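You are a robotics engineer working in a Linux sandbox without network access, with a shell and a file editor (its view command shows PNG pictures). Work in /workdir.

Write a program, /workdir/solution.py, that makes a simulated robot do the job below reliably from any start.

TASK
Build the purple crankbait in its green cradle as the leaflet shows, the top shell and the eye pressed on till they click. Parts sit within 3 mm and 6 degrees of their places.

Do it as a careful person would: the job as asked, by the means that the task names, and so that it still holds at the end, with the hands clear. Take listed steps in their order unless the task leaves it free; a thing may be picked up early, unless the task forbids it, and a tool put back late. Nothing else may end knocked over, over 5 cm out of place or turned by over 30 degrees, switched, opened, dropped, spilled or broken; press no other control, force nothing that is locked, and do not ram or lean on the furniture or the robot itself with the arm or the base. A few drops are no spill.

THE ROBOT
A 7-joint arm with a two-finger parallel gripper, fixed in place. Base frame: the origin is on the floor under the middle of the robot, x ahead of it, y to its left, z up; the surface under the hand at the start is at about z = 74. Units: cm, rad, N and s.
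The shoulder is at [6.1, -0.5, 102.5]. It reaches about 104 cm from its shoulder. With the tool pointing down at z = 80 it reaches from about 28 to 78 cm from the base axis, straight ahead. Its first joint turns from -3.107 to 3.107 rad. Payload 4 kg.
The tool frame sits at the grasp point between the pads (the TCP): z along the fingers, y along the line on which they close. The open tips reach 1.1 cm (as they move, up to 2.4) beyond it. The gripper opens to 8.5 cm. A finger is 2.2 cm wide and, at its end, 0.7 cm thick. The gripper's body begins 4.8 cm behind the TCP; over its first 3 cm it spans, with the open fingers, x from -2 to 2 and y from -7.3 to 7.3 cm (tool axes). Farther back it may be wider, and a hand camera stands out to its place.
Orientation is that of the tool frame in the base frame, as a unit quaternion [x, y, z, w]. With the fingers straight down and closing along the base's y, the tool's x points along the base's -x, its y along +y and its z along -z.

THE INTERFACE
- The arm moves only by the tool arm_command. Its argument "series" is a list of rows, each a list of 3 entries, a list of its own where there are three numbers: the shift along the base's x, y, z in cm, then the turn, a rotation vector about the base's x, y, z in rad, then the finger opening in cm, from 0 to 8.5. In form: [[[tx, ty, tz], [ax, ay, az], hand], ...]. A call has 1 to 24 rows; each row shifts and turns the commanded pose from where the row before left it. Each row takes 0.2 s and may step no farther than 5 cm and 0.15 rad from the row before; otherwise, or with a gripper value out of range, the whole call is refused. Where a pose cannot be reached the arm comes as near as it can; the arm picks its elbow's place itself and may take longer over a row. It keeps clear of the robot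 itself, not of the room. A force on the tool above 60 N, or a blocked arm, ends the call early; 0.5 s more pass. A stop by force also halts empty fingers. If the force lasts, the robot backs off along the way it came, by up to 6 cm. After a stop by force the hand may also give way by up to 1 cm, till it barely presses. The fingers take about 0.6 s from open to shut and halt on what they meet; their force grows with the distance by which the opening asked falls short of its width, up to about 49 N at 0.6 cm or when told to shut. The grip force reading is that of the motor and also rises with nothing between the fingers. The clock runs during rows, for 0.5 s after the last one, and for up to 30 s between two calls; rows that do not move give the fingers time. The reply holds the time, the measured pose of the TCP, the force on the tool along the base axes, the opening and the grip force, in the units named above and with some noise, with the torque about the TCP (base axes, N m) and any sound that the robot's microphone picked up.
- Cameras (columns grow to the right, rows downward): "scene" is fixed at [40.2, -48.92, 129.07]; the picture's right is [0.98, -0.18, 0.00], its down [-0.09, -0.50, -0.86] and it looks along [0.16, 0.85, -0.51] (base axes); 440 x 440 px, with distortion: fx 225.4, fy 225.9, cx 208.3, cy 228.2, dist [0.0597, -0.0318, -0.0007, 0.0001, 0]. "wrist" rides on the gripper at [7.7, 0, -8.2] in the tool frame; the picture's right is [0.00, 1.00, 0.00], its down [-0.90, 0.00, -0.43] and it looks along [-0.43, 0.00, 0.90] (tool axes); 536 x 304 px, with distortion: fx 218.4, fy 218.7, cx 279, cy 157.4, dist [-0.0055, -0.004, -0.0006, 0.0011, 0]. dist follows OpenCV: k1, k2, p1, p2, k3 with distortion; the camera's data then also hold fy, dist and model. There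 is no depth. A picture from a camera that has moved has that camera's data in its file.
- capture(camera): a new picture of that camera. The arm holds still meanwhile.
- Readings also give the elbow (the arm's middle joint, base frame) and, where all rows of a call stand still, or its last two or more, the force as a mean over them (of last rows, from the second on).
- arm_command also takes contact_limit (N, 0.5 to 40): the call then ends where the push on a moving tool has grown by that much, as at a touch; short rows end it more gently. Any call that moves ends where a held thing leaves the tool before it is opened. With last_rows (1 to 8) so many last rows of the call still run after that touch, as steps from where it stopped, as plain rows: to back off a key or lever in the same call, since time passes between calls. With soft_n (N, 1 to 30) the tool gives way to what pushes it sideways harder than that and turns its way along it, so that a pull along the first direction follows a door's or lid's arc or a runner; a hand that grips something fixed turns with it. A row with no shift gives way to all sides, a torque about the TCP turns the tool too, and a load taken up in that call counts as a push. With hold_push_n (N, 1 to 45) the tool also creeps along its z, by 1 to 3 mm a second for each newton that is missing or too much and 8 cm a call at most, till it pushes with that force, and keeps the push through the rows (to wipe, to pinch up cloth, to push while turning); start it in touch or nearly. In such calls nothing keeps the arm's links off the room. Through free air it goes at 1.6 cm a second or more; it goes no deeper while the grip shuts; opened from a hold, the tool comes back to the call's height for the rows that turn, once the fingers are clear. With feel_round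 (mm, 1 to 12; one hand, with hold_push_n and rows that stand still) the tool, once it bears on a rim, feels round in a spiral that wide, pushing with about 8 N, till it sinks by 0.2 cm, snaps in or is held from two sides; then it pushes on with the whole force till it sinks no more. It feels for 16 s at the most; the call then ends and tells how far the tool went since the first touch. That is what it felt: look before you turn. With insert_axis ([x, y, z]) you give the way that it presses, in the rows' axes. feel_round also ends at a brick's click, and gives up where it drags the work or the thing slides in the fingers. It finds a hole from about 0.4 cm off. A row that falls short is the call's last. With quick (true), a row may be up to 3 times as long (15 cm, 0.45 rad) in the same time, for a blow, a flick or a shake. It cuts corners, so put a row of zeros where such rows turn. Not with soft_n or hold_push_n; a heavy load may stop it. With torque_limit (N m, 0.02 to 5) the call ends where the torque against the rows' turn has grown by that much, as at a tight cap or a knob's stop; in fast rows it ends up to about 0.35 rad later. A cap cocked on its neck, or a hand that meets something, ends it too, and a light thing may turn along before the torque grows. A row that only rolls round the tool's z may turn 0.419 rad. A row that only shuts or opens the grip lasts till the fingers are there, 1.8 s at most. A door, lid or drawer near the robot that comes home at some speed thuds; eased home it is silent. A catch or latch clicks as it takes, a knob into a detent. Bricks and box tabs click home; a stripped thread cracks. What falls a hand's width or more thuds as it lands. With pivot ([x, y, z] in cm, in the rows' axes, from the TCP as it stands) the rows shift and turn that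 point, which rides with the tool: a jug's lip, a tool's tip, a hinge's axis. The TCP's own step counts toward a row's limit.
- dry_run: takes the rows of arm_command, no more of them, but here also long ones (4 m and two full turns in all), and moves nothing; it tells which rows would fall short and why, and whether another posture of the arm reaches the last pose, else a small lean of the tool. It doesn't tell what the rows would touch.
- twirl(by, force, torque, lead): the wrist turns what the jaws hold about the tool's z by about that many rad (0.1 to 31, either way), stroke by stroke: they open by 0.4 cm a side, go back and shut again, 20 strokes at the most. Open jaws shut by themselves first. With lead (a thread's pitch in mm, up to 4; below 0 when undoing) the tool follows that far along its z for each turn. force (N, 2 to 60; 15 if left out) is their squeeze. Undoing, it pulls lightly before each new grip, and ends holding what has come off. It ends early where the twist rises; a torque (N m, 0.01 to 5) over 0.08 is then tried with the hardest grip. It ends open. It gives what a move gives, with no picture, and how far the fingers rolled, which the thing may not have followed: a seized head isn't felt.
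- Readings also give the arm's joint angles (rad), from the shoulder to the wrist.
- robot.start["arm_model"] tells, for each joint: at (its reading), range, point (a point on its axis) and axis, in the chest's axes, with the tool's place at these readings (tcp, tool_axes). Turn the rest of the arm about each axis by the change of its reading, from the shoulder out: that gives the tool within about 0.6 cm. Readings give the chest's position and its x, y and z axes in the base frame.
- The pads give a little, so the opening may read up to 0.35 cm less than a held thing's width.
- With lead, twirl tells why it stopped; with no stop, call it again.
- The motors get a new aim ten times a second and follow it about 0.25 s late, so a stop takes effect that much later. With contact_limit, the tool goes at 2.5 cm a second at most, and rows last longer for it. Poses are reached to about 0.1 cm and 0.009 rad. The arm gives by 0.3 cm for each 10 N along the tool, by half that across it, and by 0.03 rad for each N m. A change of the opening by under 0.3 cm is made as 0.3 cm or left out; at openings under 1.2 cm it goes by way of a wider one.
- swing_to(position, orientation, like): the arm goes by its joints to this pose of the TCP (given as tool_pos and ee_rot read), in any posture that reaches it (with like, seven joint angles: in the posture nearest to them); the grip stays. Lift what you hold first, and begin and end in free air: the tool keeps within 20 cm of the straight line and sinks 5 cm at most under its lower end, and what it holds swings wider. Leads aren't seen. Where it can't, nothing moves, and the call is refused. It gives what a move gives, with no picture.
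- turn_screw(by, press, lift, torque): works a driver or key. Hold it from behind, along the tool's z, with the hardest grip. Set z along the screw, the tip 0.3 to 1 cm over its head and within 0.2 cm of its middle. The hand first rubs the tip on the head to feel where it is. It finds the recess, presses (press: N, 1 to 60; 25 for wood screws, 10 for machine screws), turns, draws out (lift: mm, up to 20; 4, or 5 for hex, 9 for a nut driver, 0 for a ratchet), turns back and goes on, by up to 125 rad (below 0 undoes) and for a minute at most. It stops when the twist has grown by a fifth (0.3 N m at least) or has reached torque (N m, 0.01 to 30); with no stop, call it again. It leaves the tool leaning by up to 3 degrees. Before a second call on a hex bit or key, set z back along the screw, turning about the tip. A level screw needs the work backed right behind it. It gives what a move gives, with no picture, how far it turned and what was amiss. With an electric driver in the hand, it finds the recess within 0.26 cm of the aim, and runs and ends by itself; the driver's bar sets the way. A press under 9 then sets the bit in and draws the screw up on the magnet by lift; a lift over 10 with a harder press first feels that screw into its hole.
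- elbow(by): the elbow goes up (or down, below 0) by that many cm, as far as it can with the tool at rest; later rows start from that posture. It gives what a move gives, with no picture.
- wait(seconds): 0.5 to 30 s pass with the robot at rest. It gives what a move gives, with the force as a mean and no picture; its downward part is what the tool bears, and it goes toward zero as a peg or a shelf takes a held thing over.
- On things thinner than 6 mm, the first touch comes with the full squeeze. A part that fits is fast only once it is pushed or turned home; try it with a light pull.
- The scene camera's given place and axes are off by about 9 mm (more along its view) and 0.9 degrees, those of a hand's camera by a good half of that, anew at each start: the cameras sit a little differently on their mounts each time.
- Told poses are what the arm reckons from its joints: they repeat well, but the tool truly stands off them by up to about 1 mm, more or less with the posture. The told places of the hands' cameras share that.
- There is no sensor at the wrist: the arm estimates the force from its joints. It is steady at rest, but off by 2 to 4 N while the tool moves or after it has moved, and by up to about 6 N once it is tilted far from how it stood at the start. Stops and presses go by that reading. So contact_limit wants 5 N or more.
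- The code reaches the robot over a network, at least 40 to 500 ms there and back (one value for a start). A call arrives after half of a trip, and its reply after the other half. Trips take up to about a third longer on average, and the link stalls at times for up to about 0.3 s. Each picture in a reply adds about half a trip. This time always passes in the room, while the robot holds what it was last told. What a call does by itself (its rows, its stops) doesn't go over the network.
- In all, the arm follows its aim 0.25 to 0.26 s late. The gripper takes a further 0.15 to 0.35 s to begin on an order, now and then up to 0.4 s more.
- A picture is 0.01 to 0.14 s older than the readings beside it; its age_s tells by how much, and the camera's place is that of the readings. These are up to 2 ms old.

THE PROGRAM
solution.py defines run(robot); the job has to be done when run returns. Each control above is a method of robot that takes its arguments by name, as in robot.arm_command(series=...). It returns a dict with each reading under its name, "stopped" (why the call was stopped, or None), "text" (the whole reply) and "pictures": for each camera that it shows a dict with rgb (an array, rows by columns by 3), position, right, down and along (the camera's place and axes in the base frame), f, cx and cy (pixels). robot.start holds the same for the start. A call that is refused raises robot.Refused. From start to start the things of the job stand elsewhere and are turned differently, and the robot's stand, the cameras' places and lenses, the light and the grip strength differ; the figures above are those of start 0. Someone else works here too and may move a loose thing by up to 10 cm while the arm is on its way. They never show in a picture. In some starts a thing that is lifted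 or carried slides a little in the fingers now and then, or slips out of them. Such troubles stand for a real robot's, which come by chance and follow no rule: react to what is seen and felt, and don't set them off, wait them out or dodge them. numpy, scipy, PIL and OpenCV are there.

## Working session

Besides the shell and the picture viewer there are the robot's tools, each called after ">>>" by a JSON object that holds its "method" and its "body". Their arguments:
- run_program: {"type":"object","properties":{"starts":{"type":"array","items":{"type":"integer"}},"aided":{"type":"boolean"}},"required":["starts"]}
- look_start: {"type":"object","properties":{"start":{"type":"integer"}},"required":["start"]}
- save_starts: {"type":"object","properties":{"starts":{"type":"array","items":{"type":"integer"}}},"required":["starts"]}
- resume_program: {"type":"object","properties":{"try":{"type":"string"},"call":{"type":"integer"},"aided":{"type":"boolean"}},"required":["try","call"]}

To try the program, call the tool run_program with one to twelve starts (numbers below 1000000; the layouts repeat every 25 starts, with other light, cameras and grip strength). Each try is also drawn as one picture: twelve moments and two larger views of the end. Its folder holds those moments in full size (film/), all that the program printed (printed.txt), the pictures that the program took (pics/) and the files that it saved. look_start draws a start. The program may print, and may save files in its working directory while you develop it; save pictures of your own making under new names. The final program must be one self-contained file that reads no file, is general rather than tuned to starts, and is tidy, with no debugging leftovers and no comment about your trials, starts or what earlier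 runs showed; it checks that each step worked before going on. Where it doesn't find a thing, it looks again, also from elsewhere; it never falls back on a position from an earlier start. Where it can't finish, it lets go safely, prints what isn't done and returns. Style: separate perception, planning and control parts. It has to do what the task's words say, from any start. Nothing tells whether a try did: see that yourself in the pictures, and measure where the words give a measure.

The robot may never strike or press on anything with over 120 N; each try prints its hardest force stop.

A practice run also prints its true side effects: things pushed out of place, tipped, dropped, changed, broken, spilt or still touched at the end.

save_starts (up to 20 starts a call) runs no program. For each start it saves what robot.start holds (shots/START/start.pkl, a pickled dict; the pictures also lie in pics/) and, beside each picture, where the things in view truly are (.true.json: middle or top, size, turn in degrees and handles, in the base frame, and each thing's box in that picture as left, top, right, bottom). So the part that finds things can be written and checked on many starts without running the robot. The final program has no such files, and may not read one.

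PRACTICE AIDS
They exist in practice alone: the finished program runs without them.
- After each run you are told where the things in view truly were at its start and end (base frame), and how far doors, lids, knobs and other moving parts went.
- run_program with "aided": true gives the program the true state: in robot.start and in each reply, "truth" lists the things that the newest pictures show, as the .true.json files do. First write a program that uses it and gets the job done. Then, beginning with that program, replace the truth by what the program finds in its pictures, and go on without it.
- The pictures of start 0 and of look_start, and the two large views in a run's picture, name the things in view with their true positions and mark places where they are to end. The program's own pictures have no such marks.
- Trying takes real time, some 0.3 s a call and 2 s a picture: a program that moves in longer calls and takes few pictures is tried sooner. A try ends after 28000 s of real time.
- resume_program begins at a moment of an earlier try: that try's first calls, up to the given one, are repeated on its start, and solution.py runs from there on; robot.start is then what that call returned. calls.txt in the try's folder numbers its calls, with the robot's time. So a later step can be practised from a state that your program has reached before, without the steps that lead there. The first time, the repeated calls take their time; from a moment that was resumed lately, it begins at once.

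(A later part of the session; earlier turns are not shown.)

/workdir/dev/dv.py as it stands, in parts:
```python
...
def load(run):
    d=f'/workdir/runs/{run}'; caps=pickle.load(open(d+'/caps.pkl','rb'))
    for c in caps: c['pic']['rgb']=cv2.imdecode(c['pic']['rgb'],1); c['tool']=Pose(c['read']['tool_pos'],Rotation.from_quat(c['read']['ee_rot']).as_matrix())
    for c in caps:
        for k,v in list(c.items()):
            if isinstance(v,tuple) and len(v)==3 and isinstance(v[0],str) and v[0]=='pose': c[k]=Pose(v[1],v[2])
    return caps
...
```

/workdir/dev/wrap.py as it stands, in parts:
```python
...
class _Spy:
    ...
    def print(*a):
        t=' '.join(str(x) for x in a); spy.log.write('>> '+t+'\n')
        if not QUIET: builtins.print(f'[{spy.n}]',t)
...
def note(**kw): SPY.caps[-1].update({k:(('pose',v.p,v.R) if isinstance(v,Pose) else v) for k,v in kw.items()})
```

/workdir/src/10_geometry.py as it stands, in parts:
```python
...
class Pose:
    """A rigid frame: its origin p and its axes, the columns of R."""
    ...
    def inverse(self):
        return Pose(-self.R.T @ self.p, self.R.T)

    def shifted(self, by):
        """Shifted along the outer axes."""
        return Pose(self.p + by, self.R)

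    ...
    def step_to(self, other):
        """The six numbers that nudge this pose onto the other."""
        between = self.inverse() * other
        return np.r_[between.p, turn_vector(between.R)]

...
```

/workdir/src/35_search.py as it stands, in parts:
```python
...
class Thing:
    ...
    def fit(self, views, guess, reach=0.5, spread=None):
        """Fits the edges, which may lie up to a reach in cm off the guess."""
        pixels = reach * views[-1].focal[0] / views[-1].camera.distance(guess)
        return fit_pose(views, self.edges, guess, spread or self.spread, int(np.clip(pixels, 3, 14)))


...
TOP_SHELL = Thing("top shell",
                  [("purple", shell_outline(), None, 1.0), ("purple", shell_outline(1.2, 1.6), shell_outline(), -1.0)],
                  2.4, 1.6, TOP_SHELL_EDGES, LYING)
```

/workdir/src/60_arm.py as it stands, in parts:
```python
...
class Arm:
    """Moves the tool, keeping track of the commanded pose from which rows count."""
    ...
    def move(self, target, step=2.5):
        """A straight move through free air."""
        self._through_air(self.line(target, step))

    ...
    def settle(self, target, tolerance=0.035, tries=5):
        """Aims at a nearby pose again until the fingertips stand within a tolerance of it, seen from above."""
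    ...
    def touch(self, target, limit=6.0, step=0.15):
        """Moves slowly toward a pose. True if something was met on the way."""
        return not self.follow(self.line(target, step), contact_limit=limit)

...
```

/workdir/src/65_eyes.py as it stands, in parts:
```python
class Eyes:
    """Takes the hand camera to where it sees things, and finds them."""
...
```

```bash
cd /workdir && cat dev/x8.py; cat dev/mk.sh; cat dev/wrap.py 2>/dev/null; ls dev runs
```

```text
def tr(*names):
    for t in SPY.truth or []:
        if any(n in t['name'] for n in names): print('   T',t['name'],t['centre'],t['yaw'],t['tilt'],t['foot_top_z'])
SETTLED=[1,1,0.04,0.002,0.002,0.1]
class Job:
    def __init__(s,robot):
        s.robot=robot; s.arm=Arm(robot); s.eyes=Eyes(robot,s.arm); s.K=s.arm.kinematics; s.plan=Planner(s.K); s.at={}
    def look(s,tag,**kw):
        v=s.eyes.look(); note(tag=tag,mount=s.eyes.mount,white=s.eyes.white,**kw); return v
    def view_pose(s,t,back=2.0,up=3.5):
        return s.arm.within_reach(t.shifted(Z*up-back*direction(t.yaw)))
    def go(s,t,opening):
        s.arm.rise(s.arm.SAFE_Z); s.arm.swing(s.arm.within_reach(t.shifted(Z*(s.arm.SAFE_Z-t.p[2])))); s.arm.opening=opening; s.arm.move(t)
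    def survey(s):
        K=s.K; p=s.robot.start['pictures']['scene']; g=CRADLE.guesses(View(p,white_point(p)),(35,0),80)[0][1]
        v=s.eyes.overview(K.azimuth(g.p),K.radius(g.p)); f=s.eyes.calibrate(CRADLE.candidates(v,g.p,25)[0].pose); s.at[CRADLE]=cr=f.pose
        print('CAL',MOUNT0.step_to(s.eyes.mount).round(4).tolist(),show(cr),f.share)
        az=K.azimuth(cr.p)
        s.at[BOARD]=s.eyes.find(BOARD,K.place(az-.45,62,74),25)
        s.at[TOP_SHELL]=s.eyes.find(TOP_SHELL,K.place(az+.48,K.radius(cr.p)+10,74))
        s.at[OPEN_SHELL]=s.eyes.find(OPEN_SHELL,K.place(az+.52,K.radius(cr.p)+10,74))
    def refit(s,thing,v,spread=None):
        f=thing.fit([v],s.at[thing],0.6,spread); print('   fit',thing.name,s.at[thing].step_to(f.pose),round(f.share,2),f.count)
        if f.good(0.6,25): s.at[thing]=f.pose; note(fit=f.pose); return True
        print('LOST',thing.name); return False
    def carry(s,t):
        s.arm.move(s.arm.within_reach(s.arm.aim.shifted(Z*1.5)),0.5); z=TABLE+11; s.arm.rise(z)
        s.arm.travel(s.arm.within_reach(t.shifted(Z*(z-t.p[2])))); s.arm.move(t)
    def take_shell(s,thing,tip_z,seat,other):
        arm=s.arm; skip=0
        for k in range(8):
            grips=s.plan.shell_grips(s.at[thing],tip_z,seat,other); direct=len(grips)>skip
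            if not direct: grips=s.plan.shell_grips(s.at[thing],tip_z-.15,None,other)
            G,w,op=grips[skip%len(grips)]; print('grip',thing.name,direct,show(G),op)
            s.go(s.view_pose(s.at[thing]*G,2,4),op)
            if not s.refit(thing,s.look('pick '+thing.name)):
                s.at[thing]=s.eyes.find(thing,s.at[thing].p); continue
            t=s.at[thing]*G; arm.move(t.nudged(np.r_[0,0,-2.5,0,0,0]))
            if arm.touch(t,7,0.4) and arm.pose.distance(t)>0.2:
                print('EARLY',arm.pose.distance(t)); skip+=1; arm.move(arm.aim.nudged(np.r_[0,0,-2,0,0,0])); continue
            try: arm.grip(w,0.9)
            except Trouble as e:
                print('GRIP',e); arm.set_fingers(op); continue
            H=arm.pose.inverse()*s.at[thing]
            skew=wrap(2*G.yaw)/2; pivot=G(Z*tip_reach(w))*[1,0,0]; H=H*Pose(pivot,turn(Z*skew))*Pose(-pivot)
            s.look('gripped '+thing.name,H=H)
            if direct: return H
            az=s.K.azimuth(s.at[thing].p)
            spot=min((Pose.level(*s.K.place(az,52,TABLE+(1.4 if thing is OPEN_SHELL else 0)),az+a) for a in (0,np.pi)),key=lambda P:P.angle(s.at[thing]))
            s.carry((spot*H.inverse()).shifted(Z*4)); H=s.inhand(thing,H,1.0); t=spot*H.inverse(); arm.move(t.shifted(Z*2.5))
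            print('   stage touch',arm.touch(t.shifted(-Z*.8),6,.3),arm.pose.p-t.p); arm.release(1.3); arm.move(arm.aim.nudged(np.r_[0,0,-3,0,0,0])); s.at[thing]=spot; skip=0
        raise Trouble('no shell')
    def inhand(s,thing,H,reach=.6):
        v=s.look('hand '+thing.name,H=H); f=thing.fit([v],s.arm.pose*H,reach,[.5,.2,.3,.03,.1,.1]); H2=s.arm.pose.inverse()*f.pose
        print('   inhand',H.step_to(H2),round(f.share,2),f.count); s.v=v; note(H2=H2); return H2
    def dropped(s,name,e):
        print('DROPPED',name,s.arm.pose.p,s.arm.stopped); p=s.arm.pose.p; s.look('drop '+name); tr(name); s.arm.set_fingers(8.5); s.look('drop '+name); tr(name)
        for da in (0,-.4,.4):
            s.eyes.overview(s.K.azimuth(p)+da,s.K.radius(p)); note(tag='dropover '+name,mount=s.eyes.mount,white=s.eyes.white); tr(name)
    def open_shell(s):
        arm=s.arm; H=s.take_shell(OPEN_SHELL,-0.6,s.at[CRADLE]*SHELL_IN_CRADLE,s.at[TOP_SHELL])
        t=s.at[CRADLE]*SHELL_IN_CRADLE*H.inverse(); s.carry(s.view_pose(t)); H=s.inhand(OPEN_SHELL,H)
        s.v.hide((arm.pose*H)(SHELL_DOME*[1,1,-1]))
        if not s.refit(CRADLE,s.v): raise Trouble('cradle moved')
        arm.move((s.at[CRADLE]*SHELL_IN_CRADLE*H.inverse()).shifted(Z*1.2)); H=s.inhand(OPEN_SHELL,H); t=s.at[CRADLE]*SHELL_IN_CRADLE*H.inverse(); arm.settle(t.shifted(Z*1))
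        print('   touch',arm.touch(t.shifted(-Z*.8)),arm.pose.p-t.p); arm.release(1.0); arm.move(arm.aim.shifted(Z*4))
        s.at[OPEN_SHELL]=s.at[CRADLE]*SHELL_IN_CRADLE; s.refit(OPEN_SHELL,s.look('seated open shell'),STANDING)
    def fitting(s,kind,home,seat,base):
        arm=s.arm
        seats=[seat*Pose.level(0,0,0,a) for a in ((0,) if kind in(SWIVEL,LIP) else (0,np.pi))]
        for k in range(3):
            G,i=s.plan.fitting_grip(kind,s.at[BOARD]*home,[s.at[base]*x for x in seats]); seat=seats[i]
            s.go(s.view_pose(s.at[BOARD]*home*G,2,4),kind.width+1.3)
            if s.refit(BOARD,s.look('pick '+kind.name,home=home)): break
            s.at[BOARD]=s.eyes.find(BOARD,s.at[BOARD].p,20)
        t=s.at[BOARD]*home*G; print(kind.name,'twist',round(s.K.twist(t),2),round(s.K.twist(s.at[base]*seat*G),2),'pitch',round(180-G.tilt/DEG))
        arm.move(t.shifted(Z*3.2)); arm.settle(t); arm.grip(kind.width,0.4)
        H=arm.pose.inverse()*s.at[BOARD]*home; H.p[1]=0; H.R=G.R.T; s.look('gripped '+kind.name,H=H)
        V=s.view_pose(s.at[base]*seat*H.inverse(),1.0 if kind is not LIP else 0,3.5); s.carry(V)
        if not s.refit(base,s.look('hand '+kind.name,H=H,seat=seat),SETTLED): raise Trouble('base moved')
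        t=s.at[base]*seat*H.inverse(); arm.move(t.shifted(Z*2.5))
        for dy in (0,.06,-.06):
            t2=t.shifted(dy*t.R[:,1]); arm.settle(t2.shifted(Z*(kind.depth+.35)))
            if not dy: s.look('low '+kind.name,H=H,seat=seat)
            r=arm.touch(t2.shifted(-Z*.7)); print('   touch',r,t.step_to(arm.pose)[:3]*[1,1,-1])
            if kind not in (LIP,EYE) or arm.pose.p[2]-t.p[2]<.42: break
        arm.release(.4); arm.move(arm.aim.shifted(Z*2.5),1); arm.move(V); s.refit(base,s.look('seated '+kind.name,seat=seat),SETTLED)
    def press(s,x,y,z,name):
        arm=s.arm; sh=s.at[TOP_SHELL]
        t=min((sh*grip_pose(np.array([x,y,z]),0,a) for a in (0,np.pi)),key=lambda t:t.angle(arm.pose))
        arm.opening=0; arm.move(t.shifted(Z*2.5)); arm.set_fingers(0); arm.move(t.shifted(Z*1.0)); print('   press touch',arm.touch(t.shifted(-Z*.7)),arm.pose.p-t.p)
        print('CLICK',name,arm.press()); print('   after touch',arm.touch(t.shifted(-Z*.7)),arm.pose.p-t.p); arm.move(arm.aim.shifted(Z*2)); arm.opening=6; arm.move(s.view_pose(t))
    def top_shell(s):
        arm=s.arm; H=s.take_shell(TOP_SHELL,0.25,s.at[OPEN_SHELL],None)
        t=s.at[OPEN_SHELL]*H.inverse(); side=min((t.R[:,1],-t.R[:,1]),key=lambda d:s.K.radius(t.p+d)); s.carry(s.view_pose(t,3).shifted(6*side)); H=s.inhand(TOP_SHELL,H)
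        s.v.hide((arm.pose*H)(SHELL_DOME))
        if not s.refit(OPEN_SHELL,s.v,SETTLED): raise Trouble('cradle moved')
        t=s.at[OPEN_SHELL]*H.inverse(); arm.move(t.shifted(Z*3.2)); arm.move(t.shifted(Z*1.4)); H=s.inhand(TOP_SHELL,H); t=s.at[OPEN_SHELL]*H.inverse(); arm.settle(t.shifted(Z*1.2))
        print('   touch',arm.touch(t.shifted(-Z*.7)),arm.pose.p-t.p); s.look('touched top',H=H); arm.release(1.0); arm.move(arm.aim.shifted(Z*4))
        s.at[TOP_SHELL]=s.at[OPEN_SHELL]; s.refit(TOP_SHELL,s.look('laid top'),STANDING); tr('shell','lip','swivel')
        s.press(-0.6,0,1.4,'top'); s.at[TOP_SHELL]=s.at[OPEN_SHELL]; s.refit(TOP_SHELL,s.look('pressed top'),STANDING); tr('shell','lip','swivel')
    def build(s):
        s.survey()
        for k in range(3):
            try: s.open_shell(); break
            except Dropped as e: s.dropped('open',e); s.at[OPEN_SHELL]=s.eyes.find(OPEN_SHELL,s.at[CRADLE].p)
        for kind,home,seat in FITTINGS:
            try: s.fitting(kind,home,seat,OPEN_SHELL)
            except Dropped as e: s.dropped(kind.name,e)
            except Trouble as e: print('TROUBLE',e); s.arm.held_width=None; s.arm.move(s.arm.aim.shifted(Z*4)); s.dropped(kind.name,e)
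        for k in range(3):
            try: s.top_shell(); break
            except Dropped as e: s.dropped('top',e); s.at[TOP_SHELL]=s.eyes.find(TOP_SHELL,s.at[CRADLE].p)
        try:
            s.fitting(*EYE_FITTING,TOP_SHELL); tr('eye'); s.press(*EYE_HOLE,1.9,'eye'); s.look('pressed eye'); tr('eye')
        except Dropped as e: s.dropped('eye',e)
        s.arm.rise(TABLE+22); s.look('end')
MOUNT0=Pose((7.7, 0, -8.2), turn(-Y * 25.5 * DEG) @ turn(Z * np.pi / 2))
def run(robot): Job(robot).build()
#!/bin/bash
cd /workdir; cat src/*.py $1 dev/wrap.py > solution.py; [ -z "$2" ] && echo "QUIET=True" >> solution.py; python -c "import ast;ast.parse(open('solution.py').read())"


import pickle as _pickle, traceback as _tb
np.set_printoptions(suppress=True, precision=3, linewidth=170)
def show(p): return '%s y%.2f p%.2f r%.2f'%(np.round(p.p,3),p.yaw/DEG,np.arcsin(p.R[2,0])/DEG,np.arcsin(p.R[2,1])/DEG)
class _Spy:
    def __init__(s, robot):
        s._r=robot; s.start=robot.start; s.Refused=robot.Refused; s.caps=[]; s.last=robot.start; s.n=0; s.log=open('log.txt','w'); s.truth=robot.start.get('truth')
    def __getattr__(s, name):
        f=getattr(s._r,name)
        def g(**kw):
            try: r=f(**kw)
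            except s._r.Refused as e:
                s.log.write(f'   REFUSED {name} {e}\n'); print('REFUSED',name,e); raise
            s.n+=1
            if name=='capture':
                p=dict(r['pictures'][kw['camera']]); p['rgb']=cv2.imencode('.png',np.asarray(p['rgb']))[1]
                s.truth=r.get('truth')
                s.caps.append(dict(n=s.n,cam=kw['camera'],pic=p,truth=r.get('truth'),read={k:v for k,v in s.last.items() if k not in('pictures','truth','text')}))
                s.log.write(f'{s.n} capture #{len(s.caps)-1}\n')
            elif 'tool_pos' in r:
                s.last=r
                known=('time_s','tool_pos','ee_rot','contact_force','moment','finger_gap','gripper_force','joint','elbow','chest')
                extra=[l for l in r['text'].split('\n') if not l.startswith(known)]
                o={k:v for k,v in kw.items() if k not in('series','like','position','orientation')}
                if 'series' in kw: o['d']=np.round(np.sum([x[0] for x in kw['series']],0),2).tolist(); o['g']=round(kw['series'][-1][2],2)
                s.log.write(f"{s.n} {name[:5]} t{r['time_s']} {o} p{r['tool_pos']} F{r['contact_force']} gap {r['finger_gap']}/{r['gripper_force']} q3 {r['joint angles'][2]} q7 {r['joint angles'][6]} {' | '.join(x[:130] for x in extra)}\n")
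            s.log.flush()
            return r
        return g
_run=run
def run(robot):
    global print, SPY
    SPY=spy=_Spy(robot)
    import builtins
    def print(*a):
        t=' '.join(str(x) for x in a); spy.log.write('>> '+t+'\n')
        if not QUIET: builtins.print(f'[{spy.n}]',t)
    try: _run(spy)
    except Exception: builtins.print(_tb.format_exc()); spy.log.write('>> CRASH '+_tb.format_exc())
    finally: _pickle.dump(spy.caps,open('caps.pkl','wb')); spy.log.close()
QUIET=False
def note(**kw): SPY.caps[-1].update({k:(('pose',v.p,v.R) if isinstance(v,Pose) else v) for k,v in kw.items()})
dev:
ba.py
crop.py
dv.py
ed.py
lg.sh
mk.sh
mont.py
o1.py
o2.py
off.py
prof.py
slides.py
t1.py
t2.py
t3.py
t4.py
t5.py
tags.py
wrap.py
x1.py
x2.py
x3.py
x4.py
x5.py
x6.py
x7.py
x8.py
xlib.py

runs:
003_start14
004_start21
005_start21
006_start21
007_start0
007_start12
007_start16
007_start23
007_start4
007_start7
008_start21
009_start21
010_start21
011_start0
011_start1
011_start10
011_start11
011_start2
011_start3
011_start4
011_start5
011_start6
011_start7
011_start8
011_start9
```

```bash
cd /workdir && cat dev/dv.py dev/tags.py dev/lg.sh dev/ed.py; ls runs/011_start2 runs/011_start2/film; cat runs/011_start2/printed.txt | tail -30
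```

```text
import glob,pickle,json,sys
for _f in sorted(glob.glob('/workdir/src/*.py')): exec(compile(open(_f).read(),_f,'exec'))
np.set_printoptions(suppress=True,precision=3,linewidth=170)
def show(p): return '%s yaw %.2f pitch %.2f roll %.2f'%(np.round(p.p,3),p.yaw/DEG,np.arcsin(p.R[2,0])/DEG,np.arcsin(p.R[2,1])/DEG)
def draw(view,items,sc=3,mask=True):
    im=view.rgb.clip(0,255).astype(np.uint8).copy()
    if mask: im[view.clear==0,2]=np.minimum(im[view.clear==0,2].astype(int)+50,255)
    im=cv2.resize(im,None,fx=sc,fy=sc,interpolation=cv2.INTER_CUBIC)
    for edges,pose in items:
        for e in edges:
            for u in view.project(pose(e.seen_from(pose.inverse()(view.camera.p))[0])):
                cv2.circle(im,tuple(np.round(((u.clip(-999,999)+.5)*sc-.5)*8).astype(int).tolist()),8,(255,0,0),-1,cv2.LINE_AA,3)
    return np.ascontiguousarray(im[...,::-1])
def load(run):
    d=f'/workdir/runs/{run}'; caps=pickle.load(open(d+'/caps.pkl','rb'))
    for c in caps: c['pic']['rgb']=cv2.imdecode(c['pic']['rgb'],1); c['tool']=Pose(c['read']['tool_pos'],Rotation.from_quat(c['read']['ee_rot']).as_matrix())
    for c in caps:
        for k,v in list(c.items()):
            if isinstance(v,tuple) and len(v)==3 and isinstance(v[0],str) and v[0]=='pose': c[k]=Pose(v[1],v[2])
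    return caps
def view(c): return View(c['pic'],c['white'],c['tool'],c['mount'],c['read']['finger_gap'])
MOUNT0=Pose((7.7, 0, -8.2), turn(-Y * 25.5 * DEG) @ turn(Z * np.pi / 2))
def mkview(c,e=np.zeros(6),w=np.ones(3)): return View(c['pic'],w,c['tool'],MOUNT0.nudged(np.array(e)),c['read']['finger_gap'])
import sys
exec(open('/workdir/dev/dv.py').read())
# usage: tags.py out cols scale x0 x1 y0 y1 run:tagregex[:slice] ...
import re
out,cols,sc=sys.argv[1],int(sys.argv[2]),float(sys.argv[3]); x0,x1,y0,y1=map(int,sys.argv[4:8]); ims=[]
for a in sys.argv[8:]:
    run,tag,*sl=a.split(':')
    for d in sorted(glob.glob('/workdir/runs/'+run)):
        caps=load(d.split('/')[-1]); idx=[k for k,c in enumerate(caps) if re.search(tag,c.get('tag','')+'#%d'%k)]
        if sl: idx=idx[slice(*[int(x) if x else None for x in sl])]
        for k in idx:
            im=cv2.resize(caps[k]['pic']['rgb'][y0:y1,x0:x1,::-1],None,fx=sc,fy=sc,interpolation=cv2.INTER_CUBIC if sc>1 else cv2.INTER_AREA).copy()
            cv2.putText(im,'%s#%d %s'%(d.split('start')[-1],k,caps[k].get('tag','')[:14]),(2,12),0,0.4,(0,255,255),1); ims.append(im)
h=max(i.shape[0] for i in ims); w=max(i.shape[1] for i in ims)
W=np.zeros((h*((len(ims)+cols-1)//cols),w*cols,3),np.uint8)
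for k,i in enumerate(ims): W[k//cols*h:k//cols*h+i.shape[0],k%cols*w:k%cols*w+i.shape[1]]=i
cv2.imwrite(out,W)
#!/bin/bash
# lg.sh run pattern after [before]
grep -m${5:-1} -A$3 -B${4:-0} -E "$2" /workdir/runs/$1/log.txt | sed -e "s/'contact_limit'/CL/; s/stopped in row \([0-9]*\): the force on the tool changed.*/TOUCH/; s/mean force.*//; s/ q3 .* q7 [-0-9.]*//; s/arm_c t[0-9.]* //; s/'//g" | cut -c1-190
def sub(path, old, new):
    s=open('/workdir/'+path).read(); assert s.count(old)==1,(path,old,s.count(old)); open('/workdir/'+path,'w').write(s.replace(old,new))
runs/011_start2:
calls.txt
caps.pkl
film
film.png
log.txt
pics
printed.txt
solution.py

runs/011_start2/film:
00_0s.png
01_37s.png
02_62s.png
03_87s.png
04_111s.png
05_143s.png
06_168s.png
07_210s.png
08_260s.png
09_338s.png
10_419s.png
11_497s.png
```

View /workdir/start0/pics/000_scene.png

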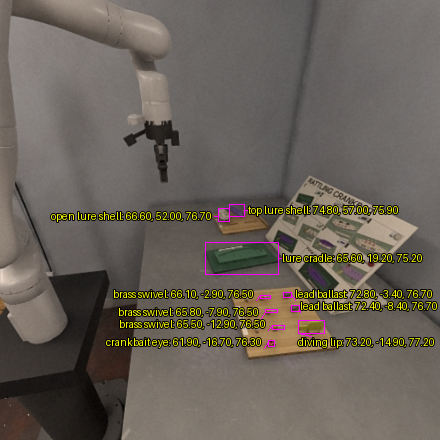

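```bash
cd /workdir && mkdir -p /tmp/v && python dev/tags.py /tmp/v/a.png 3 1 0 536 0 304 '011_start2:top' && dev/lg.sh 011_start2 'grip top shell' 70
```

```text
>> grip top shell True [-2.8    0.     2.293] y180.00 p0.00 r0.00 6.436639999999999
271 {d: [0.0, 0.0, 3.79], g: 0.69} p[53.43, -43.86, 87.02] F[1.9, 0.4, 0.2] gap 0.6/0.1 
272 swing t390.6 {} p[66.33, -30.17, 86.98] F[-0.1, -0.1, 0.0] gap 0.6/0.0 
273 {d: [-0.02, -0.01, -5.0], g: 6.44} p[66.29, -30.14, 82.02] F[1.1, -0.7, -0.4] gap 6.47/0.0 
274 capture #63
>>    fit top shell [ 0.13   0.005  0.001 -0.028 -0.01  -0.001] 0.97 258
275 {d: [1.61, 1.07, -1.54], g: 6.44} p[67.94, -29.13, 80.49] F[0.1, -0.6, 0.3] gap 6.47/0.2 
276 {CL: 7, d: [-0.04, -0.01, -2.51], g: 6.44} p[67.87, -29.09, 77.92] F[0.7, -0.4, 0.7] gap 6.47/0.0 
277 {d: [0.0, 0.0, 0.0], g: 4.24} p[67.88, -29.09, 77.96] F[1.1, -0.9, 0.3] gap 5.12/43.7 
278 capture #64
279 {d: [0.0, -0.0, 1.5], g: 4.24} p[67.89, -29.1, 79.46] F[0.7, 0.2, -1.5] gap 5.12/44.4 
280 {d: [0.0, 0.0, 5.55], g: 4.24} p[67.88, -29.09, 84.96] F[0.4, -1.8, -1.2] gap 5.12/44.6 
281 {d: [-23.12, -15.63, 0.01], g: 4.24} p[44.67, -44.7, 85.0] F[-0.2, 0.9, -1.5] gap 5.12/44.6 
282 {d: [0.02, -0.01, -2.07], g: 4.24} p[44.76, -44.82, 82.98] F[0.7, -0.2, -2.1] gap 5.12/44.0 
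283 capture #65
>>    inhand [-0.016 -0.004  0.089  0.006  0.009  0.004] 0.88 192
>>    fit open shell [-0.034  0.103  0.028 -0.001  0.     0.003] 0.93 225
284 {d: [5.4, -4.17, -0.35], g: 4.24} p[50.13, -48.88, 82.57] F[-0.3, 0.0, -0.9] gap 5.12/44.9 
285 {d: [0.01, -0.01, -1.79], g: 4.24} p[50.12, -48.92, 80.75] F[0.8, 0.1, -1.0] gap 5.12/44.3 
286 capture #66
>>    inhand [-0.003  0.001  0.009 -0.001 -0.002  0.002] 0.87 190
287 {d: [0.0, -0.01, -0.19], g: 4.24} p[50.13, -48.92, 80.59] F[0.6, -0.4, -1.5] gap 5.12/43.9 
288 {CL: 6.0, d: [0.01, -0.0, -1.9], g: 4.24} p[50.15, -48.96, 79.99] F[0.3, 0.5, -0.5] gap 5.12/44.6 TOUCH
>>    touch True [-0.005 -0.021  0.605]
289 capture #67
290 {d: [0.0, 0.0, 0.0], g: 6.12} p[50.14, -48.96, 79.99] F[0.4, 0.5, -1.4] gap 6.11/0.1 
291 {d: [0.0, 0.0, 4.0], g: 6.12} p[50.1, -48.89, 84.03] F[0.5, 0.6, 0.0] gap 6.11/0.1 
292 capture #68
>>    fit top shell [ 0.131  0.023  0.295 -0.005  0.016 -0.002] 0.84 256
>>    T open lure shell [47.6, -50.1, 76.7] -154.0 0 [75.8, 77.7]
>>    T brass swivel [55.0, -46.6, 77.2] 26.0 15 [76.6, 77.7]
>>    T brass swivel [47.7, -47.6, 77.2] 116.0 15 [76.6, 77.7]
>>    T brass swivel [40.4, -53.8, 77.2] -154.0 15 [76.6, 77.7]
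>>    T diving lip [53.5, -43.8, 77.2] 73.0 2 [75.2, 79.2]
>>    T top lure shell [47.7, -50.2, 78.4] -154.0 4 [77.1, 79.6]
>>    T shell board [62.7, -26.7, 75.3] -144.0 0 [74.0, 76.6]
293 {d: [-2.14, -1.08, -0.19], g: 0.0} p[47.96, -49.99, 83.75] F[-1.1, -0.3, -0.2] gap 0.0/32.5 
294 {d: [0.0, 0.0, 0.0], g: 0.0} p[47.98, -49.99, 83.79] F[-1.1, -0.3, -0.2] gap 0.0/32.6 
295 {d: [0.01, -0.01, -1.49], g: 0.0} p[48.02, -50.04, 82.38] F[-0.1, -1.1, -0.2] gap 0.0/32.5 
296 {CL: 6.0, d: [-0.0, 0.01, -1.72], g: 0.0} p[48.05, -50.09, 81.51] F[-0.6, -0.5, 0.9] gap 0.0/32.6 TOUCH
>>    press touch True [ 0.048 -0.07   0.202]
297 {d: [0.0, 0.0, -0.2], g: 0.0} p[47.99, -50.07, 81.5] F[-0.1, 0.2, 3.3] gap 0.0/32.1 
298 {d: [0.0, 0.0, -0.2], g: 0.0} p[48.05, -50.13, 81.48] F[-1.0, 0.0, 5.8] gap 0.0/32.1 
299 {d: [0.0, 0.0, -0.2], g: 0.0} p[48.06, -50.13, 81.47] F[-1.3, 1.7, 8.2] gap 0.0/32.0 
300 {d: [0.0, 0.0, -0.2], g: 0.0} p[48.07, -50.14, 81.47] F[-2.3, 1.5, 10.8] gap 0.0/32.8 
301 {d: [0.0, 0.0, -0.2], g: 0.0} p[48.09, -50.17, 81.46] F[-3.1, 2.2, 13.4] gap 0.0/33.1 
302 {d: [0.0, 0.0, -0.2], g: 0.0} p[48.09, -50.18, 81.46] F[-2.7, 2.2, 15.8] gap 0.0/32.4 
303 {d: [0.0, 0.0, -0.2], g: 0.0} p[48.12, -50.19, 81.47] F[-3.3, 3.0, 18.3] gap 0.0/32.2 
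304 {d: [0.0, 0.0, -0.2], g: 0.0} p[48.12, -50.2, 81.46] F[-4.2, 3.9, 20.9] gap 0.0/32.7 
305 {d: [0.0, 0.0, -0.2], g: 0.0} p[48.13, -50.22, 81.46] F[-5.0, 4.8, 23.7] gap 0.0/32.8 
306 {d: [0.0, 0.0, -0.2], g: 0.0} p[48.14, -50.27, 81.45] F[-5.9, 5.9, 26.5] gap 0.0/33.0 
307 {d: [0.0, 0.0, -0.2], g: 0.0} p[48.14, -50.28, 81.45] F[-5.4, 5.7, 28.9] gap 0.0/32.3 
308 {d: [0.0, 0.0, -0.2], g: 0.0} p[48.15, -50.29, 81.45] F[-5.6, 5.9, 30.0] gap 0.0/32.4 
309 {d: [0.0, 0.0, -0.2], g: 0.0} p[48.16, -50.31, 81.45] F[-6.5, 6.7, 32.6] gap 0.0/32.4 
310 {d: [0.0, 0.0, -0.2], g: 0.0} p[48.18, -50.32, 81.46] F[-7.5, 6.6, 35.1] gap 0.0/32.9 
311 {d: [0.0, 0.0, -0.2], g: 0.0} p[48.19, -50.34, 81.45] F[-8.3, 7.5, 37.7] gap 0.0/33.0 
312 {d: [0.0, 0.0, -0.2], g: 0.0} p[48.2, -50.37, 81.45] F[-9.1, 8.4, 40.4] gap 0.0/32.7 
313 {d: [0.0, 0.0, -0.2], g: 0.0} p[48.18, -50.39, 81.42] F[-8.9, 8.6, 42.8] gap 0.0/32.9 
314 {d: [0.0, 0.0, -0.2], g: 0.0} p[48.18, -50.39, 81.42] F[-9.7, 9.5, 45.7] gap 0.0/33.0 
315 {d: [0.0, 0.0, -0.2], g: 0.0} p[48.18, -50.4, 81.42] F[-10.5, 10.4, 48.0] gap 0.0/32.5 
316 {d: [0.0, 0.0, -0.2], g: 0.0} p[48.18, -50.41, 81.42] F[-11.3, 11.2, 50.9] gap 0.0/33.3 
317 {d: [0.0, 0.0, 4.5], g: 0.0} p[48.0, -50.02, 82.0] F[-1.4, -2.2, -0.5] gap 0.0/32.8 
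>> CLICK top False
318 {CL: 6.0, d: [-0.05, 0.07, -1.4], g: 0.0} p[48.01, -49.94, 81.15] F[0.8, -0.3, 1.2] gap 0.0/32.5 TOUCH
>>    after touch True [ 0.008  0.08  -0.158]
319 {d: [0.0, 0.0, 2.0], g: 0.0} p[48.02, -49.91, 83.04] F[1.6, 0.4, -0.1] gap 0.0/32.0 
320 {d: [-1.81, -0.95, 1.69], g: 6.0} p[46.17, -50.92, 84.84] F[0.1, 0.1, 1.0] gap 6.03/0.1 
321 capture #69
>>    fit top shell [-0.02   0.087  0.204 -0.001 -0.004  0.014] 0.97 256
>>    T open lure shell [47.7, -50.2, 76.7] -154.0 0 [75.8, 77.7]
>>    T brass swivel [55.1, -46.7, 77.2] 26.0 15 [76.6, 77.7]
```

View /tmp/v/a.png

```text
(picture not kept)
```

```bash
cd /workdir && for i in 0 1 2 3 4 5 6 7 8 9 10 11; do echo "== $i"; awk '/grip top shell/{f=1} f' runs/011_start$i/log.txt | grep -E '^>> (grip|   inhand|   fit (top|open)|   touch|CLICK top|   press touch)' | awk '/grip top shell True/{buf=""} {buf=buf"\n"$0} /CLICK top/{getline x; print buf"\n"x; exit}' | cut -c4-110 | grep -v '^$' ; done
```

```text
== 0
== 1
grip top shell True [-2.8    0.     2.293] y0.00 p0.00 r0.00 6.436639999999999
   fit top shell [ 0.087  0.048 -0.273  0.019 -0.02   0.004] 0.96 224
   inhand [ 0.016 -0.047  0.096 -0.006 -0.011 -0.003] 0.91 223
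   fit open shell [ 0.063  0.075 -0.041 -0.001 -0.001 -0.003] 0.94 233
   inhand [ 0.017  0.     0.032  0.002 -0.002 -0.002] 0.92 224
   touch True [ 0.071 -0.004  0.336]
   fit top shell [-0.034  0.05   0.279  0.001 -0.    -0.001] 0.96 245
   press touch True [ 0.005  0.046 -0.085]
CLICK top True
   fit top shell [0.043 0.096 0.144 0.002 0.    0.003] 0.97 249
== 2
grip top shell True [-2.8    0.     2.293] y180.00 p0.00 r0.00 6.436639999999999
   fit top shell [ 0.13   0.005  0.001 -0.028 -0.01  -0.001] 0.97 258
   inhand [-0.016 -0.004  0.089  0.006  0.009  0.004] 0.88 192
   fit open shell [-0.034  0.103  0.028 -0.001  0.     0.003] 0.93 225
   inhand [-0.003  0.001  0.009 -0.001 -0.002  0.002] 0.87 190
   touch True [-0.005 -0.021  0.605]
   fit top shell [ 0.131  0.023  0.295 -0.005  0.016 -0.002] 0.84 256
   press touch True [ 0.048 -0.07   0.202]
CLICK top False
   fit top shell [-0.02   0.087  0.204 -0.001 -0.004  0.014] 0.97 256
== 3
grip top shell True [-2.8    0.     2.293] y0.00 p0.00 r0.00 6.436639999999999
   fit top shell [-0.022 -0.047 -0.043 -0.006  0.016  0.001] 0.97 235
   inhand [-0.013 -0.005  0.075  0.014 -0.007  0.001] 0.92 226
   fit open shell [ 0.004  0.05   0.029  0.    -0.     0.002] 0.93 231
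   inhand [ 0.033 -0.002  0.055 -0.    -0.005 -0.   ] 0.91 226
   touch True [0.022 0.017 0.466]
   fit top shell [-0.153  0.067  0.37  -0.006 -0.014  0.009] 0.72 249
   press touch True [-0.04  -0.108  0.131]
CLICK top False
   fit top shell [-0.164  0.2    0.345 -0.005 -0.015  0.019] 0.77 250
== 4
grip top shell True [-2.8    0.     2.293] y180.00 p0.00 r0.00 6.436639999999999
   fit top shell [ 0.056 -0.051 -0.115 -0.007 -0.014 -0.   ] 0.93 257
   inhand [ 0.009 -0.049  0.073  0.001  0.005 -0.   ] 0.92 198
   fit open shell [ 0.074  0.089  0.04   0.    -0.     0.004] 0.97 230
   inhand [ 0.001 -0.005  0.009 -0.008 -0.001  0.002] 0.9 195
   touch True [0.063 0.012 0.588]
   fit top shell [ 0.138  0.042  0.315 -0.005  0.015 -0.003] 0.82 260
   press touch True [ 0.017  0.004 -0.192]
CLICK top True
   fit top shell [-0.059 -0.029  0.059 -0.001 -0.003 -0.005] 0.96 259
== 5
grip top shell True [-2.8    0.     2.293] y180.00 p0.00 r0.00 6.436639999999999
   fit top shell [ 0.179  0.177  0.399  0.023 -0.011  0.003] 0.97 259
   inhand [ 0.025  0.002  0.086 -0.011  0.005 -0.007] 0.9 192
   fit open shell [ 0.033 -0.028  0.015  0.001 -0.001 -0.001] 0.96 240
   inhand [ 0.018  0.008 -0.008  0.008 -0.003 -0.001] 0.87 192
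   touch True [ 0.022 -0.021  0.589]
   fit top shell [ 0.068  0.042  0.084  0.    -0.009 -0.008] 0.97 255
   press touch True [0.001 0.03  0.053]
CLICK top True
   fit top shell [ 0.04   0.013  0.027  0.001 -0.005 -0.002] 0.98 260
== 6
grip top shell True [-2.8    0.     2.293] y180.00 p0.00 r0.00 6.436639999999999
   fit top shell [-0.044  0.065 -0.055  0.009 -0.011 -0.002] 0.94 255
   inhand [ 0.062 -0.062  0.039  0.003  0.001  0.006] 0.91 195
   fit open shell [ 0.005  0.007  0.02   0.001 -0.     0.001] 0.96 238
   inhand [ 0.021  0.016 -0.008  0.015 -0.004 -0.001] 0.88 195
   touch True [0.037 0.027 0.631]
   fit top shell [ 0.154  0.054  0.065  0.002 -0.007  0.008] 0.94 257
   press touch True [0.026 0.062 0.062]
CLICK top True
   fit top shell [ 0.002  0.03   0.013  0.005 -0.004  0.005] 0.95 261
== 7
grip top shell True [-2.8    0.     2.293] y180.00 p0.00 r0.00 6.436639999999999
   fit top shell [ 0.013 -0.079 -0.021  0.008 -0.009 -0.003] 0.94 257
   inhand [ 0.065 -0.061  0.027 -0.014 -0.003  0.007] 0.87 199
   fit open shell [ 0.016  0.064 -0.011  0.002 -0.001 -0.003] 0.93 229
   inhand [-0.018  0.003  0.019  0.01   0.002 -0.002] 0.86 199
   touch True [0.025 0.02  0.669]
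   fit top shell [ 0.227 -0.007  0.308 -0.005  0.015  0.009] 0.85 257
   press touch True [ 0.018 -0.008  0.23 ]
CLICK top False
   fit top shell [-0.024  0.027  0.157  0.003 -0.005  0.012] 0.97 249
== 8
grip top shell True [-2.8    0.     2.293] y180.00 p0.00 r0.00 6.436639999999999
   fit top shell [ 0.217 -0.06   0.042 -0.037 -0.02  -0.005] 0.94 259
   inhand [-0.005  0.047  0.113  0.006  0.013 -0.003] 0.89 224
   fit open shell [ 0.031 -0.011  0.048  0.001 -0.    -0.001] 0.95 240
   inhand [ 0.028  0.018 -0.015  0.013 -0.006 -0.   ] 0.89 224
   touch True [ 0.019 -0.006  0.235]
   fit top shell [ 0.122  0.04  -0.011  0.001 -0.008 -0.001] 0.92 259
   press touch True [0.028 0.007 0.098]
CLICK top True
   fit top shell [-0.052 -0.014  0.024  0.003 -0.003 -0.001] 0.96 261
== 9
== 10
grip top shell True [-2.8    0.     2.293] y180.00 p0.00 r0.00 6.436639999999999
   fit top shell [ 0.072  0.06  -0.279  0.008 -0.003  0.001] 0.98 259
   inhand [-0.013 -0.027  0.1   -0.02   0.008 -0.001] 0.88 191
   fit open shell [ 0.046 -0.008  0.005  0.001 -0.001  0.   ] 0.92 234
   inhand [-0.018  0.012  0.019  0.007  0.001  0.001] 0.9 188
   touch True [-0.004 -0.063  0.115]
   fit top shell [-0.031 -0.008  0.111 -0.    -0.008 -0.002] 0.96 256
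   press touch True [0.021 0.03  0.02 ]
CLICK top True
   fit top shell [-0.058 -0.051  0.004 -0.001 -0.003 -0.002] 0.97 260
== 11
grip top shell True [-2.8    0.     2.293] y180.00 p0.00 r0.00 6.436639999999999
   fit top shell [ 0.206 -0.148 -0.035 -0.049 -0.014 -0.   ] 0.93 258
   inhand [0.013 0.009 0.116 0.027 0.009 0.008] 0.9 218
   fit open shell [-0.017 -0.02   0.017  0.001 -0.001  0.002] 0.95 237
   inhand [ 0.     0.003  0.004 -0.    -0.001  0.   ] 0.93 218
   touch True [0.015 0.004 0.644]
   fit top shell [ 0.06   0.052  0.006  0.002 -0.007  0.008] 0.94 258
   press touch True [ 0.077 -0.007  0.142]
CLICK top True
   fit top shell [ 0.02   0.008 -0.017  0.003 -0.005  0.004] 0.94 260
```

```bash
cd /workdir && cat > dev/state.py <<'E'
# usage: state.py run call  -> python source with the last known state before that call
import sys
exec(open('/workdir/dev/dv.py').read())
caps=[c for c in load(sys.argv[1]) if c['n']<=int(sys.argv[2])]
P=lambda p:'Pose(%s,%s)'%(p.p.tolist(),p.R.tolist())
def last(k,tag=''): 
    return next((c[k] for c in reversed(caps) if k in c and tag in c.get('tag','')),None)
print('S_MOUNT=',P(last('mount'))); print('S_WHITE=np.array(%s)'%last('white').tolist())
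print('S_FIT=',P(last('fit')))
if last('H2') is not None: print('S_H=',P(last('H2')))
E
python dev/state.py 011_start2 287 > /tmp/st.py && cat > /tmp/body.py <<'E'
def run(robot):
    arm=Arm(robot); eyes=Eyes(robot,arm); eyes.mount,eyes.white=S_MOUNT,S_WHITE; arm.opening=4.24
    H=S_H
    def look(tag):
        v=eyes.look(); note(tag=tag,mount=eyes.mount,white=eyes.white,H=H,fit=S_FIT)
        f=TOP_SHELL.fit([v],arm.pose*H,.6,[.5,.2,.3,.03,.1,.1]); print(tag,H.step_to(arm.pose.inverse()*f.pose),f.share)
    look('first')
    for dy in (0,.08,-.08,.16,-.16):
        row=[]
        for dx in (.08,0,-.08,-.16,-.24,-.32,-.4):
            t=S_FIT*Pose((dx,dy,0))*H.inverse(); arm.settle(t.shifted(Z*1.15)); arm.touch(t.shifted(-Z*.6),5)
            d=S_FIT.step_to(arm.pose*H); row.append('(%.2f %.2f) %.2f'%tuple(d[:3])); arm.move(t.shifted(Z*1.15),1)
        print(' | '.join(row)); look('row')
E
cat /tmp/st.py /tmp/body.py > dev/x9.py && dev/mk.sh dev/x9.py v
```

```text
(no output)
```

>>> {"method": "resume_program", "body": {"try": "011_start2", "call": 287, "aided": true}}

```text
start 2: the program ran to its end; ended at 653 s after 206 calls; force stops 0; side effects: wc upper is still touched; picture: runs/012_start2/film.png
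truly, at the start (base frame, cm): lure cradle middle [47.4, -50.1, 75.2], turned -154.0 degrees; open lure shell middle [61.0, -21.3, 76.7], turned -166.0 degrees; rattle ball middle [24.9, -56.2, 76.5], turned -51.0 degrees; rattle ball middle [21.0, -59.4, 76.5], turned -51.0 degrees; rattle ball middle [17.1, -62.5, 76.5], turned -51.0 degrees; lead ballast middle [32.5, -65.8, 76.7], turned -51.0 degrees; lead ballast middle [28.6, -68.9, 76.7], turned -51.0 degrees; brass swivel middle [28.4, -60.6, 76.5], turned -51.0 degrees; brass swivel middle [24.5, -63.7, 76.5], turned -51.0 degrees; brass swivel middle [20.6, -66.8, 76.5], turned -51.0 degrees; diving lip middle [24.3, -73.9, 77.2], turned -51.0 degrees; top lure shell middle [65.7, -30.8, 76.5], turned -144.0 degrees; crankbait eye middle [15.4, -66.7, 76.3], turned -141.0 degrees; fittings board middle [24.7, -65.6, 75.2], turned -141.0 degrees
truly, at the end (base frame, cm): lure cradle middle [47.4, -50.1, 75.2], turned -154.0 degrees; open lure shell middle [47.6, -50.0, 76.7], turned -155.0 degrees; brass swivel middle [55.0, -46.6, 77.2], turned 25.0 degrees; diving lip middle [53.4, -43.8, 77.2], turned 72.0 degrees; top lure shell middle [48.0, -49.8, 78.9], turned -154.0 degrees; crankbait eye middle [15.3, -66.7, 76.3], turned -141.0 degrees; crankbait leaflet middle [64.1, -65.0, 87.3], turned -133.0 degrees; shell board middle [62.7, -26.7, 75.3], turned -144.0 degrees; fittings board middle [24.7, -65.6, 75.2], turned -141.0 degrees
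[1] first [ 0.004 -0.001 -0.005 -0.001  0.    -0.   ] 0.8638743455497382
[43] (0.09 0.07) 0.17 | (-0.01 -0.03) 0.66 | (-0.11 0.06) 0.70 | (-0.14 -0.00) 0.71 | (-0.27 0.04) 0.71 | (-0.30 0.06) 0.70 | (-0.44 0.07) 0.73
[44] row [-0.005 -0.    -0.053 -0.002  0.016  0.   ] 0.8638743455497382
[88] (0.04 0.14) 0.72 | (-0.02 0.10) 0.71 | (-0.06 0.04) 0.68 | (-0.16 0.15) 0.71 | (-0.23 0.10) 0.74 | (-0.34 0.15) 0.73 | (-0.41 0.11) 0.73
[89] row [-0.014 -0.005 -0.064 -0.004  0.02  -0.   ] 0.8601036269430051
[126] (0.11 -0.08) 0.65 | (-0.00 -0.07) 0.13 | (-0.01 -0.02) 0.67 | (-0.16 -0.03) 0.75 | (-0.24 -0.03) 0.73 | (-0.31 -0.08) 0.72 | (-0.42 -0.05) 0.74
[127] row [-0.018 -0.001 -0.081 -0.005  0.018  0.   ] 0.8808290155440415
[171] (0.07 0.17) 0.74 | (0.01 0.23) 0.73 | (-0.07 0.25) 0.74 | (-0.22 0.20) 0.75 | (-0.21 0.18) 0.73 | (-0.31 0.17) 0.73 | (-0.44 0.18) 0.75
[172] row [-0.025  0.002 -0.078 -0.004  0.019  0.   ] 0.9067357512953368
[205] (0.08 -0.12) 0.67 | (-0.00 -0.17) 0.65 | (-0.00 -0.14) 0.20 | (-0.24 -0.08) 0.75 | (-0.27 -0.11) 0.78 | (-0.33 -0.08) 0.78 | (-0.38 -0.18) 0.78
[206] row [-0.03   0.    -0.095 -0.003  0.02   0.   ] 0.8704663212435233
```

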